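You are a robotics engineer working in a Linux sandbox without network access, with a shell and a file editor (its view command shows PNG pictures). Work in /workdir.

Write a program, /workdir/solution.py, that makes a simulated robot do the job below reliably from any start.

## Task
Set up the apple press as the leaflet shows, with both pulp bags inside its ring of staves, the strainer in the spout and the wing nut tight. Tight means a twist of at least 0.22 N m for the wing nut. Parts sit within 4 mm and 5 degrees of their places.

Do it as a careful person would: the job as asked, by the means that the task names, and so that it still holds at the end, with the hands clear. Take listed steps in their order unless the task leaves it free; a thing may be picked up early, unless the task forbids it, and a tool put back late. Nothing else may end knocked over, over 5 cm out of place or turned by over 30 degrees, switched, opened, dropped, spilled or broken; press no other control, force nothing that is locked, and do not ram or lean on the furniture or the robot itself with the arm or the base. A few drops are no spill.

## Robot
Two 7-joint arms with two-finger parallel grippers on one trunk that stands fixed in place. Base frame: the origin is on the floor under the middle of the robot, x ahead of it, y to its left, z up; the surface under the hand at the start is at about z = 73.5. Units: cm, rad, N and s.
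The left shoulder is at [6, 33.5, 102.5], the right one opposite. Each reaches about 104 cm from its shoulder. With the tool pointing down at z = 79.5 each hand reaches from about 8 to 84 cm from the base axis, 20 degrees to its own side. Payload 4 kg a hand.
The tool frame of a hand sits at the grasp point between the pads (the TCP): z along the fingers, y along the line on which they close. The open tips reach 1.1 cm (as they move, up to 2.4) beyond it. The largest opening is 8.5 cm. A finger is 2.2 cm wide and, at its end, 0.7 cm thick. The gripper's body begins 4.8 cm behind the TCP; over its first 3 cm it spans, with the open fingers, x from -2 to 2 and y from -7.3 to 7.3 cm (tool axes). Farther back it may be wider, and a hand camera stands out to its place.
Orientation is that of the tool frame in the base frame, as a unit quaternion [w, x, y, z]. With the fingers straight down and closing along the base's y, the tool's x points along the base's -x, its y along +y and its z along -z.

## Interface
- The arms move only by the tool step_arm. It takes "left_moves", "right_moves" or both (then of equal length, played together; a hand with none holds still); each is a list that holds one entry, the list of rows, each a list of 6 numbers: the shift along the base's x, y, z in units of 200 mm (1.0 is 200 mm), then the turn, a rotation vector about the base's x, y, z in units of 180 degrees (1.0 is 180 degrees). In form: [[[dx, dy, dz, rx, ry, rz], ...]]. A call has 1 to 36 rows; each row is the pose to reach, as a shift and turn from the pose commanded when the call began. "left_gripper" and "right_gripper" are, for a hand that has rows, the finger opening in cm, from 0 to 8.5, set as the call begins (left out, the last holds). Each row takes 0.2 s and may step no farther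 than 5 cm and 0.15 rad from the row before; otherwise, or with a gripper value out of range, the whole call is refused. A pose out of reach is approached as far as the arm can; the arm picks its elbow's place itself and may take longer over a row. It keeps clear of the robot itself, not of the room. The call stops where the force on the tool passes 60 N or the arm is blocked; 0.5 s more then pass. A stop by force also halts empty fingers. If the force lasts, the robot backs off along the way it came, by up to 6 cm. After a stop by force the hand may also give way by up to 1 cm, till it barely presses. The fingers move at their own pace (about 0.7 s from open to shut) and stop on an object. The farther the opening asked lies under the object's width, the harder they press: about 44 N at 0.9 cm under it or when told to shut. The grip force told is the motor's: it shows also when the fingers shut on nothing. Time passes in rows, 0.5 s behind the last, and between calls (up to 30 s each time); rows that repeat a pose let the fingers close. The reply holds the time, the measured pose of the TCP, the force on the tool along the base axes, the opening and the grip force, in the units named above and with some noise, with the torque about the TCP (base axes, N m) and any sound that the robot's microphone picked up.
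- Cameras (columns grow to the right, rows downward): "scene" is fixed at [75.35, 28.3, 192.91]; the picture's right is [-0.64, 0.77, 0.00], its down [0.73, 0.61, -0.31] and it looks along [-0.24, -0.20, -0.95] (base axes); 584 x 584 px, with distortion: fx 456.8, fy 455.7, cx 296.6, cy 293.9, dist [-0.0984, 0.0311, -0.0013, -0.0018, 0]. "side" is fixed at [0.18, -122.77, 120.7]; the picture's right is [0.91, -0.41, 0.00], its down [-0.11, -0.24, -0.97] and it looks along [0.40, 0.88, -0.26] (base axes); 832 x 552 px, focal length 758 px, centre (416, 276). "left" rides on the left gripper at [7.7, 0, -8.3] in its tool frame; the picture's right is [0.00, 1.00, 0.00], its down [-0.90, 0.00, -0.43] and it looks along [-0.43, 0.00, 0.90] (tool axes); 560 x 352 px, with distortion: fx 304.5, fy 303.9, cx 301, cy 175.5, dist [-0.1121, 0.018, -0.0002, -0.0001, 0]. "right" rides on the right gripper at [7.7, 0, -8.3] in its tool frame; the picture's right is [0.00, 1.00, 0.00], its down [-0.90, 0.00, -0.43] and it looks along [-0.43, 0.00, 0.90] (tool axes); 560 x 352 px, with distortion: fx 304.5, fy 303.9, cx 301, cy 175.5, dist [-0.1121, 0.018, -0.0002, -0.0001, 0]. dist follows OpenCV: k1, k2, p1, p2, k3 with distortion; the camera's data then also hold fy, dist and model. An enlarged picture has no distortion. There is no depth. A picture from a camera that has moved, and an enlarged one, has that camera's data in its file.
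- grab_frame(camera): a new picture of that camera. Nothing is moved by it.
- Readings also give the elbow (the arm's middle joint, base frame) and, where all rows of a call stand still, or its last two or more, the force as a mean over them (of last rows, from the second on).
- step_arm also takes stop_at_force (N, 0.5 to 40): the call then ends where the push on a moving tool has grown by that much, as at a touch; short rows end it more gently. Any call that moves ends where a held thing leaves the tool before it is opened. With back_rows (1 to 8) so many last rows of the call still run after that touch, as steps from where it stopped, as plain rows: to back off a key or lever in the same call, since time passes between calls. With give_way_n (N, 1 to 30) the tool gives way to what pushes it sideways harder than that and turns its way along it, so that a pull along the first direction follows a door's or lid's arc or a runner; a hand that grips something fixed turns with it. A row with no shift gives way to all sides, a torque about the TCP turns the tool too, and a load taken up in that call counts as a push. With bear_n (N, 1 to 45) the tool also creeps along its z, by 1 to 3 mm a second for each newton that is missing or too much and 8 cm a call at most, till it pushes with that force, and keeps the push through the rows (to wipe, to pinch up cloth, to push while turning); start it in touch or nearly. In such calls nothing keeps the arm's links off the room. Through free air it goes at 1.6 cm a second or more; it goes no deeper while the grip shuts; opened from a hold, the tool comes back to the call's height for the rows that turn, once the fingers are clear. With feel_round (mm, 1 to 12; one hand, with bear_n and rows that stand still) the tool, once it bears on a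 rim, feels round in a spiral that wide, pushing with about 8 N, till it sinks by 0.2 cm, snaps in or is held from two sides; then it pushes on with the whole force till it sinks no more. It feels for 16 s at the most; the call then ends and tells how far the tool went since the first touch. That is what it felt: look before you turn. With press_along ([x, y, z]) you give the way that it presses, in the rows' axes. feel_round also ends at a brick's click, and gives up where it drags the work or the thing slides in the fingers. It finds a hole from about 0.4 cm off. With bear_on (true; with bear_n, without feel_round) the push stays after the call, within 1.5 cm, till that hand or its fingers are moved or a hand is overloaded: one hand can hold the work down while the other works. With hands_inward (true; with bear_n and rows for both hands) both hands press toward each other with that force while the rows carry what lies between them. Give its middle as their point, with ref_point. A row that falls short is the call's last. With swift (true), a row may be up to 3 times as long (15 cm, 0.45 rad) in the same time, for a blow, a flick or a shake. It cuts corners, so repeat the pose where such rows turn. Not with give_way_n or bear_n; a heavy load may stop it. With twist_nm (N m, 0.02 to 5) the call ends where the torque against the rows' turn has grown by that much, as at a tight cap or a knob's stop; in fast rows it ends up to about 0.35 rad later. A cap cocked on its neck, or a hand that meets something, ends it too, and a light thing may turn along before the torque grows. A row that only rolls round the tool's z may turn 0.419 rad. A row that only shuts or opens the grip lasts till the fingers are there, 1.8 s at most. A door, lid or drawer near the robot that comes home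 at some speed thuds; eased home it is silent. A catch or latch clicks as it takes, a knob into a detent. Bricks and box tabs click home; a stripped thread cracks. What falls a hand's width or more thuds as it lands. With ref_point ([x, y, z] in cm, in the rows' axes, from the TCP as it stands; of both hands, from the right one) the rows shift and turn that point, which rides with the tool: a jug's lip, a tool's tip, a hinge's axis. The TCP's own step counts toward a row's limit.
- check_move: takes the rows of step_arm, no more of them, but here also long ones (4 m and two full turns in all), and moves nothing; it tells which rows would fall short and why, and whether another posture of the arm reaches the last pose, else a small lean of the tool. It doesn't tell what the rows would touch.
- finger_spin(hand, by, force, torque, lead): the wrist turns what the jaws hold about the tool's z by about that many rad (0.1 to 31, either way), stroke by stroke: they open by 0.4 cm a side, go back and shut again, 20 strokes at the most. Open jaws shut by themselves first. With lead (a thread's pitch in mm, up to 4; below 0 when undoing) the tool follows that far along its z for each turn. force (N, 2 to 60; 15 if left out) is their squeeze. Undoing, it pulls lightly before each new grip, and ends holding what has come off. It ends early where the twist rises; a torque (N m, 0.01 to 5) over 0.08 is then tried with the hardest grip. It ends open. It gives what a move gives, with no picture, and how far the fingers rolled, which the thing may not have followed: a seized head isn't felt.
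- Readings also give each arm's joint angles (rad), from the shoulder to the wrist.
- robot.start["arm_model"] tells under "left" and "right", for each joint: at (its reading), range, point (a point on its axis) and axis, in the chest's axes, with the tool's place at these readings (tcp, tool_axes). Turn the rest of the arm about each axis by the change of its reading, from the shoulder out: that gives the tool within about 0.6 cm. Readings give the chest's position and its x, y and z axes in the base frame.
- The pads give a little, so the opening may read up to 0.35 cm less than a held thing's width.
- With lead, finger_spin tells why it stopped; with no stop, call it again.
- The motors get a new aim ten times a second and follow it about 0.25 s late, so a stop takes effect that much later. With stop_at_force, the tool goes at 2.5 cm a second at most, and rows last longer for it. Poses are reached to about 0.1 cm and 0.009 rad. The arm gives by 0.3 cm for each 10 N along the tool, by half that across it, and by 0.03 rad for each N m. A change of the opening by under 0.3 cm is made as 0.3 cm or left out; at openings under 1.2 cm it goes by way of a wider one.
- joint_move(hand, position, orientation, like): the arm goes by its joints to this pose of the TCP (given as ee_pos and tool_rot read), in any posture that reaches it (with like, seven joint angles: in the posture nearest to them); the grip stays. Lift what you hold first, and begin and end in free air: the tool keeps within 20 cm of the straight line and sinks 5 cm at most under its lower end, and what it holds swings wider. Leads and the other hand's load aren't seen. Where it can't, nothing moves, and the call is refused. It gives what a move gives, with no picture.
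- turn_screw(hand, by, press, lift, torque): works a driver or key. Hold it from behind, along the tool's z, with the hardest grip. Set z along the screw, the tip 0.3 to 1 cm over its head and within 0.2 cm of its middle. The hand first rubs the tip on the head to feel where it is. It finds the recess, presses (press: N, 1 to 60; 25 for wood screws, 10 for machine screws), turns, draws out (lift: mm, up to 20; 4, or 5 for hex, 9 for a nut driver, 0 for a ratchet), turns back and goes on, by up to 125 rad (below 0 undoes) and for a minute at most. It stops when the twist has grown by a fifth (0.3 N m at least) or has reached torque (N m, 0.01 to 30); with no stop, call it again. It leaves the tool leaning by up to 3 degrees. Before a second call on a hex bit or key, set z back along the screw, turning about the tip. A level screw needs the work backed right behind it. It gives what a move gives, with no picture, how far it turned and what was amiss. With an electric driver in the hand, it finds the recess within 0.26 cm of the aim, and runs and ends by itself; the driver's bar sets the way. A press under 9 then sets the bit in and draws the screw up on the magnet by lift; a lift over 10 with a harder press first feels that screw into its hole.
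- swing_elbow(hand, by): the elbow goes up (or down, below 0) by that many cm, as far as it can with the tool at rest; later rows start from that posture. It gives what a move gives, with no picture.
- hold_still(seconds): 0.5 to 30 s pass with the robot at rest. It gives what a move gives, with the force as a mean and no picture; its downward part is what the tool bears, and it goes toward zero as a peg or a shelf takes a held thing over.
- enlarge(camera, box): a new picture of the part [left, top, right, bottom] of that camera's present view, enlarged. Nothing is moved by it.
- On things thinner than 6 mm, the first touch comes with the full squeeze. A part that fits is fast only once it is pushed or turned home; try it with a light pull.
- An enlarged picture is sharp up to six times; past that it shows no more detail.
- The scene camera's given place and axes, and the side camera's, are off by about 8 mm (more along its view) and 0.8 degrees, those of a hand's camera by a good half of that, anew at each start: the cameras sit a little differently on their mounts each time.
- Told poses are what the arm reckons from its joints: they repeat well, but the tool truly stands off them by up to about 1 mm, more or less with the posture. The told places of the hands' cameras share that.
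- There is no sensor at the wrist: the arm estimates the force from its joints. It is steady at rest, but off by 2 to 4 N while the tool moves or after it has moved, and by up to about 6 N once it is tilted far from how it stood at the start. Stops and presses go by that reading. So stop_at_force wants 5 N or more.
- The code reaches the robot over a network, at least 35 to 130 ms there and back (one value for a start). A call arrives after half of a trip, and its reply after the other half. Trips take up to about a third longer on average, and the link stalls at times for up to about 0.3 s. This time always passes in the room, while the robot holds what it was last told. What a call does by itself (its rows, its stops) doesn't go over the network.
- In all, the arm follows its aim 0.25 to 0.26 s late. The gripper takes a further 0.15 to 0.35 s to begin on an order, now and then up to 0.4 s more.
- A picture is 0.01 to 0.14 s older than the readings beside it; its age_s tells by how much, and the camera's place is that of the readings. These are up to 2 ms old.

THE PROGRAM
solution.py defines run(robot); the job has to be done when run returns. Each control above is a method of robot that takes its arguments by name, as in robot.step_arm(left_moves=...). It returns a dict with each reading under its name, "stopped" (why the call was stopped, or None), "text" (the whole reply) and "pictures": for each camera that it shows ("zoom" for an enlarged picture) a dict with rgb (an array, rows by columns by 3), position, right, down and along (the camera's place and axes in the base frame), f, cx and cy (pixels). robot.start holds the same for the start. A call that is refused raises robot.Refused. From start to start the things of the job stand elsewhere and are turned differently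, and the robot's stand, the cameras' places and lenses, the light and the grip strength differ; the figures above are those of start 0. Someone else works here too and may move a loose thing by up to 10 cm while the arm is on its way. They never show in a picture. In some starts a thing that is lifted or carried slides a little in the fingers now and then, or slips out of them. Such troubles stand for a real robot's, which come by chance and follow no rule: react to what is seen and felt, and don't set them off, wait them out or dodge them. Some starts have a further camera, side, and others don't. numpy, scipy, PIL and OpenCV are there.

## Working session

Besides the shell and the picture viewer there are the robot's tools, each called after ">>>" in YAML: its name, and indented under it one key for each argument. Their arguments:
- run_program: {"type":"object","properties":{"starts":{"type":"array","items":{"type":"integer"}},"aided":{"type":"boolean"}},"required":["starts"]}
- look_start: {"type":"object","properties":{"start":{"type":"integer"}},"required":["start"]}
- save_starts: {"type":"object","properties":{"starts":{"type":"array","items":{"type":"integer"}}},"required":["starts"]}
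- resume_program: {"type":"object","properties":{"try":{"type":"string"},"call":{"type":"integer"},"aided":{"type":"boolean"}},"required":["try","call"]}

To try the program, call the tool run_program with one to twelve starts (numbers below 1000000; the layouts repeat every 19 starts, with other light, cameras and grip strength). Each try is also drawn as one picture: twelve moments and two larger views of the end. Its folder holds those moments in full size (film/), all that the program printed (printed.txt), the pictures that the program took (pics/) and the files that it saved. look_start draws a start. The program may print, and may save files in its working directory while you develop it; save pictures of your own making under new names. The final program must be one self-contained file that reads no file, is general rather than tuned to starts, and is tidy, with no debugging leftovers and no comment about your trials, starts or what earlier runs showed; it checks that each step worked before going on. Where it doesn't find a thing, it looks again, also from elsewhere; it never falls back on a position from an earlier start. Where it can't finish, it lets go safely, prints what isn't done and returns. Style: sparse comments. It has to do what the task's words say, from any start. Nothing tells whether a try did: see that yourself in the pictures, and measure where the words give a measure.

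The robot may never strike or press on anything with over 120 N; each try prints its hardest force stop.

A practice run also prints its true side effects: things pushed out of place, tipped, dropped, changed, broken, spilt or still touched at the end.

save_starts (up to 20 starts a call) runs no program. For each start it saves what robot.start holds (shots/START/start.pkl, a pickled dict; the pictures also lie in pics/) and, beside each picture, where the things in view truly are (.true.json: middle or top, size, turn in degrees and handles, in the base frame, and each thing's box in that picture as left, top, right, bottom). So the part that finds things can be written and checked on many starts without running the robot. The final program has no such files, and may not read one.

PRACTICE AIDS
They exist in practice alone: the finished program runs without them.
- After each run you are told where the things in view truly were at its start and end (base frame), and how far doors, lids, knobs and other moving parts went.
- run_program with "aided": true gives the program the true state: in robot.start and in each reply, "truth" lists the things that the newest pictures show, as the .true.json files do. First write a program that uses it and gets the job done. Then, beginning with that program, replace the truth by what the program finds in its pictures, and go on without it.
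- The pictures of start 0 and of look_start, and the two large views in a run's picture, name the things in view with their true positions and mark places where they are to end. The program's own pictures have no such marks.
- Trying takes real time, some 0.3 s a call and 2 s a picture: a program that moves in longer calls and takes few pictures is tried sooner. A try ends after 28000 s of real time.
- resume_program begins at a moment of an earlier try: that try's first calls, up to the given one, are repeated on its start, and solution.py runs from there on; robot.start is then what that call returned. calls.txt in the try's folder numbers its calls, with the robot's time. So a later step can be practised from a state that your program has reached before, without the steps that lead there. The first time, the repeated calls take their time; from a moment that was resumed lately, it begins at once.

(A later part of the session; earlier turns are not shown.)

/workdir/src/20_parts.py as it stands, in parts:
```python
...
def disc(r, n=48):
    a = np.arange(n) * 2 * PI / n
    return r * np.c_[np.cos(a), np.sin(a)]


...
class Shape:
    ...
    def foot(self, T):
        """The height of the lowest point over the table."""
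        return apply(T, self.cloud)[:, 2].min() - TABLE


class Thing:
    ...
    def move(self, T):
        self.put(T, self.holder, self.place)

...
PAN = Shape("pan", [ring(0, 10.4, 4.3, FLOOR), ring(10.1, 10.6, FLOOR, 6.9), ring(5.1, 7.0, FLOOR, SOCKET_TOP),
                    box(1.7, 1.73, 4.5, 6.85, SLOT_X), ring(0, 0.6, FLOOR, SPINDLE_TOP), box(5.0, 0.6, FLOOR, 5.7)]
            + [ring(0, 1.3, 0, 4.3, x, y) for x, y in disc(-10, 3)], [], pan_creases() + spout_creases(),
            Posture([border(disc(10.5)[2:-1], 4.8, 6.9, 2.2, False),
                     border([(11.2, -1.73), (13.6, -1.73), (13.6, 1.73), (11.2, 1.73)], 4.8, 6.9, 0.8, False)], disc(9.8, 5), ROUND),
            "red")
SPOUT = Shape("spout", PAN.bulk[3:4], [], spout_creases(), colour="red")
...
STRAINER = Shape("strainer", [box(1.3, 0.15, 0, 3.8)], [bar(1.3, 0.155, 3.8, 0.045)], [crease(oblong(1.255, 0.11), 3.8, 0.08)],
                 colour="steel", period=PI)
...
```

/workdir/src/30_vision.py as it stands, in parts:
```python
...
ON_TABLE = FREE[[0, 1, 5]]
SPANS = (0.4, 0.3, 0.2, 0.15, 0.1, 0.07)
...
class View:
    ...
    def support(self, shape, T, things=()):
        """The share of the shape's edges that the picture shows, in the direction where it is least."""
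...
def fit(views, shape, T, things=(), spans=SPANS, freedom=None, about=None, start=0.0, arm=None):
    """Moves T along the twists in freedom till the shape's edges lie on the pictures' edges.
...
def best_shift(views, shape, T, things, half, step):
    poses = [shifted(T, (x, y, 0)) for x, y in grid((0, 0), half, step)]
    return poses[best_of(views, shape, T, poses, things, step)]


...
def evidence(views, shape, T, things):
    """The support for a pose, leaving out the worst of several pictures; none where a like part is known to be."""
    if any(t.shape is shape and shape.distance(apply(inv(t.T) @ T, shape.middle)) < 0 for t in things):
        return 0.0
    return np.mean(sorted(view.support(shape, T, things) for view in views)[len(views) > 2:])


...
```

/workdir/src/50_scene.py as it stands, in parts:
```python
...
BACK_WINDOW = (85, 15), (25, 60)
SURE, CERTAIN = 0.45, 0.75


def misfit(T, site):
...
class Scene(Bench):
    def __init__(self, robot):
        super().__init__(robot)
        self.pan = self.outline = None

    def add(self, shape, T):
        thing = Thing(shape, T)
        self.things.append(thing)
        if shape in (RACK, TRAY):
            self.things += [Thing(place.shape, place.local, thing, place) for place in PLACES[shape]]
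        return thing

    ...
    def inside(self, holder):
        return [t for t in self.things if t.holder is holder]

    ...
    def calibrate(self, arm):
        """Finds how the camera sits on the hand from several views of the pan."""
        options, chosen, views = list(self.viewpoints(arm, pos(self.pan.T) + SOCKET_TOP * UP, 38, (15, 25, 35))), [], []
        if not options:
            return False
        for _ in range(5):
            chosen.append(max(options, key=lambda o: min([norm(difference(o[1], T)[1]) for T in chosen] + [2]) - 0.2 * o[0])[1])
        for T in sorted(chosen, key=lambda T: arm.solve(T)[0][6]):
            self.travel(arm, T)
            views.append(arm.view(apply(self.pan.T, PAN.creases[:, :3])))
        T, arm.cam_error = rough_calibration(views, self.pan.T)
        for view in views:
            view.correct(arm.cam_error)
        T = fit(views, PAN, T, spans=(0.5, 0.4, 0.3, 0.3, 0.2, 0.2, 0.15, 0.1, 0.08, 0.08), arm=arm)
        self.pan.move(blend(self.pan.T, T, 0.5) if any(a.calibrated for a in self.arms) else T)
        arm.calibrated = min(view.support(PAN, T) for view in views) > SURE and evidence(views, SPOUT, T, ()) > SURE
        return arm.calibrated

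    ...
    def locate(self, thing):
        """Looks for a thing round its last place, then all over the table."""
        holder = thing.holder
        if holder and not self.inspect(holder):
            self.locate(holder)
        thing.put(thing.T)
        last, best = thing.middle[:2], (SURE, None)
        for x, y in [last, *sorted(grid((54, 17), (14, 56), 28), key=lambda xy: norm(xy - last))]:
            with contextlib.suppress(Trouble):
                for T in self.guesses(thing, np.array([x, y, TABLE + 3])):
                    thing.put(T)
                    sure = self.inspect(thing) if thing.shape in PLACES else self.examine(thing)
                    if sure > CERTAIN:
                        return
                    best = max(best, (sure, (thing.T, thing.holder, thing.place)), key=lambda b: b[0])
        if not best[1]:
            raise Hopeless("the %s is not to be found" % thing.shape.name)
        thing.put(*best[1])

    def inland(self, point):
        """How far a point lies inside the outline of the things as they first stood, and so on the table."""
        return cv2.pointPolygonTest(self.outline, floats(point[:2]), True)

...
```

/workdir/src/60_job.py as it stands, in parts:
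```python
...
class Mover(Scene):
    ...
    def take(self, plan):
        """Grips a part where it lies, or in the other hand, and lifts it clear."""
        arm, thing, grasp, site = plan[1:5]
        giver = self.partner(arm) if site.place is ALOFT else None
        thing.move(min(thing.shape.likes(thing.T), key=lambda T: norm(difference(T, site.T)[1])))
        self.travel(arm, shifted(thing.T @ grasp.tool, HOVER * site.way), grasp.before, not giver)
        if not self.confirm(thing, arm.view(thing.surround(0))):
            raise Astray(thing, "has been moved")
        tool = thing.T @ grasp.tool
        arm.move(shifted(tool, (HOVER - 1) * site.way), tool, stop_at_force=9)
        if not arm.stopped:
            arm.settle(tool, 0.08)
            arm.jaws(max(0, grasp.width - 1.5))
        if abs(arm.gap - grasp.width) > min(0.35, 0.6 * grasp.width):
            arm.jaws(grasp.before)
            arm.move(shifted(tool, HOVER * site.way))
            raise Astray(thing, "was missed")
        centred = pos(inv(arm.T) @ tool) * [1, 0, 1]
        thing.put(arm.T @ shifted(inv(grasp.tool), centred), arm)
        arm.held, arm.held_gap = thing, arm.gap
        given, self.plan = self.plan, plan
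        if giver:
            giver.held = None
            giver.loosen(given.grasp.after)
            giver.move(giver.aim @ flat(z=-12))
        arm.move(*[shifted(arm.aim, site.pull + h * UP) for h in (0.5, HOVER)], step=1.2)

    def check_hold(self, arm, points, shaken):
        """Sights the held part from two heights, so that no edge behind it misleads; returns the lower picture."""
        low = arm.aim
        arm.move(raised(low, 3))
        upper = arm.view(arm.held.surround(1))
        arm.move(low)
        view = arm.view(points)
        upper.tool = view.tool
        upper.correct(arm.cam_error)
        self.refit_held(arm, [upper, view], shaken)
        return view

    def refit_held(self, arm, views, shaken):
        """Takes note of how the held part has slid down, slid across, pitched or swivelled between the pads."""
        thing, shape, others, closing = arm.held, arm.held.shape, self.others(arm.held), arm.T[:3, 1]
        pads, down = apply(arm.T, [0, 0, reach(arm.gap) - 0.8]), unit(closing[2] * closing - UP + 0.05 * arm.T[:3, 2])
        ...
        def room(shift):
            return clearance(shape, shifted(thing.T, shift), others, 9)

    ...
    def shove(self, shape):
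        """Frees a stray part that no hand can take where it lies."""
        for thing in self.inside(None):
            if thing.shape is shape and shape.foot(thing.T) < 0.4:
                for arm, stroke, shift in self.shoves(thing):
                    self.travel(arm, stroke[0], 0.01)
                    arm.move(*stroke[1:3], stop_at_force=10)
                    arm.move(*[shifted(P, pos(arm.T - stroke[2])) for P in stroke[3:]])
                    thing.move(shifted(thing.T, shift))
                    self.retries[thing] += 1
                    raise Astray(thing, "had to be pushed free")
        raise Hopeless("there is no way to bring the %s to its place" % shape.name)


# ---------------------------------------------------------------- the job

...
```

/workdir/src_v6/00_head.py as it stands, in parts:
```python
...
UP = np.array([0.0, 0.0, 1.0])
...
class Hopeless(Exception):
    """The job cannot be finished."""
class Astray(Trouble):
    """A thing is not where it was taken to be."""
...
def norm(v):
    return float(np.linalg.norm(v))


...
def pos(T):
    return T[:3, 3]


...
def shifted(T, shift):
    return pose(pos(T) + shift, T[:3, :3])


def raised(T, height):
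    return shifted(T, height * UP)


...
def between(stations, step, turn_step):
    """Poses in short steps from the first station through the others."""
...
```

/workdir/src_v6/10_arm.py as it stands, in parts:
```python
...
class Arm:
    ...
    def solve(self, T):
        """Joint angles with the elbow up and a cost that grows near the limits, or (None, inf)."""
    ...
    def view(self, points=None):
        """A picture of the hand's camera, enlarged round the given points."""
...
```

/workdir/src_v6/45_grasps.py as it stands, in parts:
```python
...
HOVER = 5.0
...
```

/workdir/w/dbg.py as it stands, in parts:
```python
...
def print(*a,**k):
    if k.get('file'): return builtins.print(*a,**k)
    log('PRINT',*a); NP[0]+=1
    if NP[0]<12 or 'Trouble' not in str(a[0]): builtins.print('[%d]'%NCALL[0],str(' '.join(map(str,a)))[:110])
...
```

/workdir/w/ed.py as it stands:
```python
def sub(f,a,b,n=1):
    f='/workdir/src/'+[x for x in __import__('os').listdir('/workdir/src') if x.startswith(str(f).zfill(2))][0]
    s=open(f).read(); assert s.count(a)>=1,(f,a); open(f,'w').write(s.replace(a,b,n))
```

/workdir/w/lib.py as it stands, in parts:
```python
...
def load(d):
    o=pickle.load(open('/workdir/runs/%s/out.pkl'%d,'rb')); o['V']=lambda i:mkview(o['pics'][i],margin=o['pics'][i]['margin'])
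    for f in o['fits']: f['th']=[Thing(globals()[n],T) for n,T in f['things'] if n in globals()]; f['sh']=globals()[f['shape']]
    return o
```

```bash
cd /workdir/w; cat > /tmp/e.py <<'E'
from ed import sub
sub(50,'''        arm.calibrated = min(view.support(PAN, T) for view in views) > SURE and evidence(views, SPOUT, T, ()) > SURE
''','''        arm.calibrated = evidence(views, PAN, T, ()) > CERTAIN and evidence(views, SPOUT, T, ()) > SURE
''')
sub(50,'''        self.pan = self.outline = None
''','''        self.pan, self.outline, self.dead_ends, self.sweeps = None, None, [], 0
''')
sub(50,'''                    if sure > CERTAIN:
                        return
''','''                    if not thing.place and any(norm(thing.middle - spot) < 2 for spot in self.dead_ends):
                        continue
                    if sure > CERTAIN:
                        return
''')
sub(50,'''        if not best[1]:
            raise Hopeless("the %s is not to be found" % thing.shape.name)
''','''        self.sweeps += 1
        if not best[1] or self.sweeps > MOST_SWEEPS:
            raise Hopeless("the %s is not to be found within reach" % thing.shape.name)
''')
sub(50,'''SURE, CERTAIN = 0.45, 0.75
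''','''SURE, CERTAIN = 0.45, 0.75
MOST_SWEEPS = 3
''')
sub(60,'''        """Frees a stray part that no hand can take where it lies."""
        for thing in self.inside(None):
            if thing.shape is shape and shape.foot(thing.T) < 0.4:
''','''        """Frees a stray part that no hand can take where it lies; failing that, doubts that it lies there."""
        strays = [thing for thing in self.inside(None) if thing.shape is shape]
        for thing in strays:
            if shape.foot(thing.T) < 0.4:
''')
sub(60,'''                    raise Astray(thing, "had to be pushed free")
''','''                    raise Astray(thing, "had to be pushed free")
        if strays and len(self.dead_ends) < MOST_SWEEPS:
            self.dead_ends.append(strays[0].middle)
            raise Astray(strays[0], "cannot be taken where it seems to lie")
''')
sub(60,'''        arm.move(*[shifted(arm.aim, site.pull + h * UP) for h in (0.5, HOVER)], step=1.2)

''','''        arm.move(*[shifted(arm.aim, site.pull + h * UP) for h in (0.5, HOVER)], step=1.2)
        if not giver:
            self.draw_in(arm)

    def draw_in(self, arm):
        """Brings a part that was lifted near the table's edge further over the table before it goes higher."""
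        def safety(shift):
            return min(self.inland(arm.held.middle + shift), 10) - 0.15 * norm(shift[:2]) - 0.3 * shift[2]

        shifts = [np.r_[xy, z] for length in (5, 10) for xy in disc(length, 12) for z in (3, 6, 10)]
        for shift in sorted((shift for shift in shifts if safety(shift) > safety(0 * UP)), key=safety, reverse=True):
            goal = shifted(arm.aim, shift)
            if all(arm.solve(T)[1] < 1.5 and self.room(arm, arm.gap, T, 2) >= 2 for T in between([arm.aim, goal, raised(goal, 8)], 2, 1)):
                arm.move(goal)
                return

''')
E
PYTHONPATH=.:$PYTHONPATH python /tmp/e.py
cat > s31.py <<'E'
from lib import *
for d in sorted(glob.glob('../runs/03[456]_*')):
    o=load(d[8:]); seen=set()
    for f in o['fits']:
        if f['shape']=='STRAINER' and len(f['pics'])==1 and abs(f['T0'][2,3]-78.5)<.05 and f['pics'][0] not in seen:
            seen.add(f['pics'][0]); v=o['V'](f['pics'][0])
            T=fit([v],STRAINER,best_shift([v],STRAINER,f['T0'],f['th'],.6,.05),f['th'],SPANS[3:],ON_TABLE[:2])
            print(d[-3:],'%.2f>%.2f(%.2f,%.2f)'%(f['share'],v.support(STRAINER,T,f['th']),norm(pos(f['T']-f['T0'])),norm(pos(T-f['T0']))),end='; ')
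E
python s31.py | sed 's/0\./\./g'; echo; cat p2.py | head -40
```

```text
t90 .72>.90(.03,.18); t90 .70>.52(.07,.06); t91 .67>.95(.23,.19); t91 .51>.84(.27,.07); t92 .95>.95(.15,.15); t92 .76>.76(.14,.14); t93 .98>.95(.09,.09); t93 .76>.95(.03,.04); t94 .95>.95(.03,.03); t94 .76>.76(.08,.09); t95 .98>.98(.07,.07); t95 .76>.76(.08,.08); t96 .96>.93(.11,.11); t96 .56>.73(.09,.17); t97 .98>.98(.09,.09); t97 .95>.95(.09,.09); t98 .91>.91(.15,.15); t98 .76>.66(.17,.17); t99 .98>.95(.02,.01); t99 .86>.76(.09,.09); 100 .94>.90(.03,.03); 100 .48>.86(.22,.11); 101 .89>.89(.14,.14); 101 .79>.79(.15,.15); 102 .98>.94(.08,.08); 102 .95>.95(.06,.06); 103 .95>.95(.09,.09); 103 .86>.86(.09,.09); 104 .81>.81(.10,.10); 104 .86>.86(.19,.20); 105 .74>.62(.04,.04); 105 .67>.70(.18,.06); 106 .89>.82(.14,.14); 106 .48>.92(.09,.14); 107 .88>.81(.17,.17); 107 .61>.61(.19,.19); 108 .94>.94(.09,.09); 109 .86>.82(.07,.07); 109 .67>.67(.07,.08); 108 .95>.95(.09,.09); 108 .85>.86(.15,.15); 110 .69>.84(.18,.13); 111 .91>.87(.03,.03); 111 .78>.78(.03,.03); 112 .95>.95(.07,.07); 112 .86>.67(.04,.04); 113 .84>.77(.10,.10); 113 .76>.76(.08,.08); 114 .95>.88(.17,.17); 116 .98>.95(.08,.08); 116 .76>.85(.04,.05); 117 .84>.81(.05,.05); 117 .95>.95(.02,.02); 118 .95>.95(.13,.13); 118 .76>.86(.12,.12); 
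from lib import *
import sys
exec(open('/workdir/w/dbg.py').read().replace("open('log.txt','w')","open('/tmp/log.txt','w')"))
def job_from(run,markname='stock'):
    o=pickle.load(open(glob.glob('/workdir/runs/%s/out.pkl'%run)[0],'rb')); n,st=o['extra']['marks'][markname]
    class R:
        start=pickle.load(open('/workdir/shots/0/start.pkl','rb')); Refused=KeyError
    R.start['arm_model']=st['model']
    j=Job(R)
    if 'lost' in st: load_state(j,st); return j
    for nm,loc,h in st['things']:
        if h is None: j.add(globals()[nm],loc)
    j.pan=j.things[0]; j.outline=cv2.convexHull(np.array([t.T[:2, 3] for t in j.others()], np.float32))
    return j
def lean(T): return 180-np.degrees(tilt_of(T))
def step(j,shape,quiet=False):
    t=time.time(); p=j.plan_next(shape,j.sites(shape,PAN)); t1=time.time(); a=p.arm
    a.gap=p.grasp.width; a.T=a.aim=shifted(p.start.T@p.grasp.tool,p.start.pull+5*UP); a.q=a.solve(a.T)[0]; a.held=p.thing; p.thing.holder=a; p.thing.place=None; p.thing.local=inv(p.grasp.tool)
    try: up,down,q=j.route(a,raised(p.goal.T,p.goal.rise+p.goal.slack)@p.grasp.tool,a.gap); lev=up[-1][2,3]
    except Trouble: lev=-1
    a.let_go().put(p.goal.T,p.goal.holder,p.goal.holder and p.goal.place)
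    txt='%s %s c%.1f w%.1f lean %.0f>%.0f %s%s%s lev %.0f %.1fs'%(shape.name[:5],a.side[0],p.cost,p.grasp.width,lean(p.start.T@p.grasp.tool),lean(p.goal.T@p.grasp.tool),where(p.goal),' slack' if p.goal.slack else '',' pull' if p.start.pull.any() else '',lev,t1-t)
    return p,txt
if __name__=='__main__':
  for r in sys.argv[1:]:
    j=job_from(r)
    for shape in ORDER:
        for _ in j.sites(shape,PAN): builtins.print(step(j,shape)[1])
```

```bash
cd /workdir; wc -l src/*.py; cat build.sh; cat w/e11.py; cat w/dbg.py; ls runs | tail -5
```

```text
  142 src/00_head.py
  170 src/10_arm.py
  266 src/20_parts.py
  326 src/30_vision.py
  127 src/35_hunt.py
  113 src/40_motion.py
  140 src/45_grasps.py
  198 src/50_scene.py
  444 src/60_job.py
 1926 total
#!/bin/bash
# build.sh            -> final solution;  build.sh w/x.py -> debug build with that driver
cd /workdir
if [ -z "$1" ]; then cat src/*.py > solution.py; else cat src/*.py w/dbg.py "$1" > solution.py; fi
python -c "import ast;ast.parse(open('/workdir/solution.py').read())"
def run(robot): guarded(lambda: finish(Job(Tap(robot))))

import pickle, time as _time
np.set_printoptions(precision=2,suppress=True,linewidth=170)
LOG=open('log.txt','w'); PICS=[]; NCALL=[0]
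def log(*a): print('[%d]'%NCALL[0],*a,file=LOG,flush=True)
def fmt(T):
    return '(%.2f %.2f %.2f y%.1f t%.1f)'%(*pos(T),np.degrees(yaw_of(T)),np.degrees(np.arccos(min(1,abs(T[2,2])))))
class Tap:
    def __init__(s,r): s.r=r; s.start=r.start; s.Refused=r.Refused
    def __getattr__(s,n):
        def call(**k):
            NCALL[0]+=1
            try: out=getattr(s.r,n)(**k)
            except Exception as e:
                log(n,'REFUSED',e); NCALL[0]-=1; raise
            if n not in('enlarge','grab_frame'):
                side=k.get('hand') or ('left' if 'left_moves' in k else 'right')
                extra=[l for l in out['text'].split('\n') if l and not l.startswith(('left_','right_','chest','time_s','left joints','right joints'))]
                o={a:(round(b,2) if isinstance(b,float) else b) for a,b in k.items() if a not in('hand','position','orientation','like') and 'moves' not in a}
                log(' ',n[:4],side[0],len(k[side+'_moves'][0]) if side+'_moves' in k else '',o or '','t%.0f'%out['time_s'],np.array(out[side+'_ee_pos']),'g',out[side+'_finger_gap'],'F',np.round(out[side+'_force'],1),'M',np.array(out[side+'_torque']),'q',np.round(out[side+'_joint angles'],1),out['stopped'] or '',extra or '')
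            return out
        return call
_vinit=View.__init__
def _init(self,picture,tcp,gap,error,margin):
    _vinit(self,picture,tcp,gap,error,margin); self.id=len(PICS); p=dict(picture); p['rgb']=cv2.imencode('.jpg',np.ascontiguousarray(p['rgb']),[1,97])[1]; p.update(tp=np.array(tcp),gap=gap,err=error.copy(),margin=margin,call=NCALL[0]); PICS.append(p)
View.__init__=_init
FITS=[]; QUIET=[False]
_fit=fit
def nameof(sh): return ([n for n,v in globals().items() if v is sh]+['SPINDLE'])[0]
def fit(views,shape,T,things=(),*a,**k):
    T1=_fit(views,shape,T,things,*a,**k)
    if QUIET[0]: return T1
    sup=views[0].support(shape,T1,things)
    d=difference(T,T1); log('fit',shape.name,'pics',[v.id for v in views],fmt(T1),'moved',d[0],np.degrees(d[1]),'sup %.2f'%sup)
    FITS.append(dict(pics=[v.id for v in views],shape=nameof(shape),T0=T,T=T1,share=sup,things=[(nameof(t.shape),t.T) for t in things],uv=[v.project(v.edges(shape,T1,things)[:,:3]) for v in views]))
    return T1
_search=search
def search(views,shape,*a,**k):
    r=_search(views,shape,*a,**k); log('search',shape.name,[v.id for v in views][:2],[('%.2f'%s,fmt(T)) for s,T in r]); return r
EXTRA={}
def dump(): pickle.dump(dict(pics=PICS,fits=FITS,extra=EXTRA),open('out.pkl','wb'))
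SIDE={}
def side(robot,name,P,half=8,cam='side'):
    try: c=SIDE.get(cam) or robot.start['pictures'].get(cam) or robot.grab_frame(camera=cam)['pictures'][cam]; SIDE[cam]=c
    except Exception: return
    d=np.array(P)-c['position']; z=d@c['along']; u=c['cx']+c['f']*(d@c['right'])/z; v=c['cy']+c['f']*(d@c['down'])/z; h=half*c['f']/z
    H,W=c['rgb'].shape[:2]; w=h*W/H
    u=np.clip(u,w,W-w); v=np.clip(v,h,H-h)
    p=robot.enlarge(camera=cam,box=[float(u-w),float(v-h),float(u+w),float(v+h)])['pictures']['zoom']; cv2.imwrite('side_'+name+'.png',p['rgb'][:,:,::-1])
def state(j):
    names={v:n for n,v in globals().items() if isinstance(v,Shape)}
    idx=lambda h: None if h is None else h.side if isinstance(h,Arm) else j.things.index(h)
    pl=lambda t: None if t.place is None else [p is t.place for p in PLACES[t.holder.shape]].index(True)
    return dict(things=[(names[t.shape],t.local,idx(t.holder),pl(t)) for t in j.things],err={a.side:a.cam_error for a in j.arms},parked=[a.side for a in j.parked],
        lost=[j.things.index(t) for t in j.lost],outline=j.outline,
        model=j.model,lens={a.side:{k:a.lens[k] for k in('f','cx','cy')} for a in j.arms})
def mark(j,name):
    EXTRA.setdefault('marks',{})[name]=(NCALL[0],state(j)); log('MARK',name)
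def load_state(j,st):
    arms={a.side:a for a in j.arms}
    j.things=[Thing(globals().get(nm,STAVE),loc) for nm,loc,h,p in st['things']]
    for t,(nm,loc,h,p) in zip(j.things,st['things']):
        t.holder=None if h is None else arms[h] if isinstance(h,str) else j.things[h]
        if p is not None: t.place=PLACES[t.holder.shape][p]
        if isinstance(h,str): arms[h].held=t
    for s,a in arms.items(): a.cam_error=st['err'][s]; a.calibrated=True
    j.parked={arms[s] for s in st['parked']}; j.pan=j.things[0]; j.lost=[j.things[i] for i in st['lost']]; j.outline=st['outline']
def restore(robot,blob):
    import base64
    n,st=pickle.loads(base64.b64decode(blob)); NCALL[0]=n
    tap=Tap(robot); tap.start=dict(robot.start); tap.start['arm_model']=st['model']
    tap.start['pictures']={s:dict(l,rgb=np.zeros((352,560,3))) for s,l in st['lens'].items()}
    if 'left_ee_pos' not in tap.start: tap.start.update({k:v for k,v in robot.hold_still(seconds=.5).items() if k!='pictures'}); NCALL[0]+=1
    j=Job(tap); load_state(j,st)
    return j
_jinit=Job.__init__
JOB=[None]
def jinit(self,robot): _jinit(self,robot); self.model=robot.start['arm_model']; self.robot=robot; JOB[0]=self
Job.__init__=jinit
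_refit=Mover.refit_held
def refit_held(self,arm,views,shaken):
    t=arm.held; T0=t.T; _refit(self,arm,views,shaken)
    p=apply(arm.T,[0,0,reach(arm.gap)-.8]); M=t.T@inv(T0); d=apply(M,p)-p; r=np.degrees(log_r(M[:3,:3]))
    log('HOLD',t.shape.name,'pic',views[-1].id,'%.2f'%evidence(views,t.shape,t.T,self.others(t)),'(dz%.2f x%.2f p%.1f y%.1f)'%(d[2],d@np.cross(-UP,arm.T[:3,1]),r@arm.T[:3,1],r[2]))
Mover.refit_held=refit_held
_offset=Mover.offset_of; OFF=[None]
def offset_of(self,site,view): OFF[0]=_offset(self,site,view); return OFF[0]
Mover.offset_of=offset_of
_lower=Mover.lower
def lower(self,arm,site,*a):
    r=_lower(self,arm,site,*a); log('LOWERED',arm.held.shape.name,'short %.2f'%r,'offset',OFF[0]); return r
Mover.lower=lower
def where(s): return (getattr(getattr(s.holder,'shape',0),'name','hand') if s.holder else 'air' if s.place is ALOFT else 'table')
_carry=Mover.carry
def carry(self,p):
    if p.start.place is not ALOFT: mark(self,'c%d'%NCALL[0])
    log('PLAN',p.thing.shape.name,p.arm.side,'cost %.1f'%p.cost,'w',p.grasp.width,'g',[g is p.grasp for g in GRASPS[p.thing.shape]].index(True),where(p.start),fmt(p.start.T@p.grasp.tool),'pull',p.start.pull[:2],'->',where(p.goal),fmt(p.goal.T@p.grasp.tool),'slack',p.goal.slack); _carry(self,p)
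Mover.carry=carry
_locate=Scene.locate
def locate(self,t):
    mark(self,'l%d'%NCALL[0]); log('LOCATE',t.shape.name,fmt(t.T)); _locate(self,t); log('LOCATED',t.shape.name,fmt(t.T),t.middle,where(t))
Scene.locate=locate
_ff=fit_freely
def fit_freely(views,shape,T,things):
    QUIET[0]=True
    try: r=_ff(views,shape,T,things)
    finally: QUIET[0]=False
    log('free',shape.name,[v.id for v in views],'%.2f'%r[0],apply(r[1],shape.middle),'tilt %.0f'%np.degrees(tilt_of(r[1])))
    FITS.append(dict(pics=[v.id for v in views],shape=nameof(shape),T0=T,T=r[1],share=r[0],free=True,things=[(nameof(t.shape),t.T) for t in things],uv=[v.project(v.edges(shape,r[1],things)[:,:3]) for v in views]))
    return r
import builtins,traceback
NP=[0]
def print(*a,**k):
    if k.get('file'): return builtins.print(*a,**k)
    log('PRINT',*a); NP[0]+=1
    if NP[0]<12 or 'Trouble' not in str(a[0]): builtins.print('[%d]'%NCALL[0],str(' '.join(map(str,a)))[:110])
_run=run
def guarded(f,*a):
    t0=_time.process_time()
    try: f(*a)
    except Exception as e: log('FAILED',traceback.format_exc()); print('FAILED',repr(e)[:150])
    finally: log('cpu',_time.process_time()-t0); dump()
def finish(j):
    try: j.work()
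    except (Hopeless,*j.troubles) as e: print('Stopped:',e)
    j.withdraw(); print(j.undone() or 'done'); side(j.robot,'end',pos(j.pan.T)+11*UP,12)
036_start114
036_start115
036_start116
036_start117
036_start118
```

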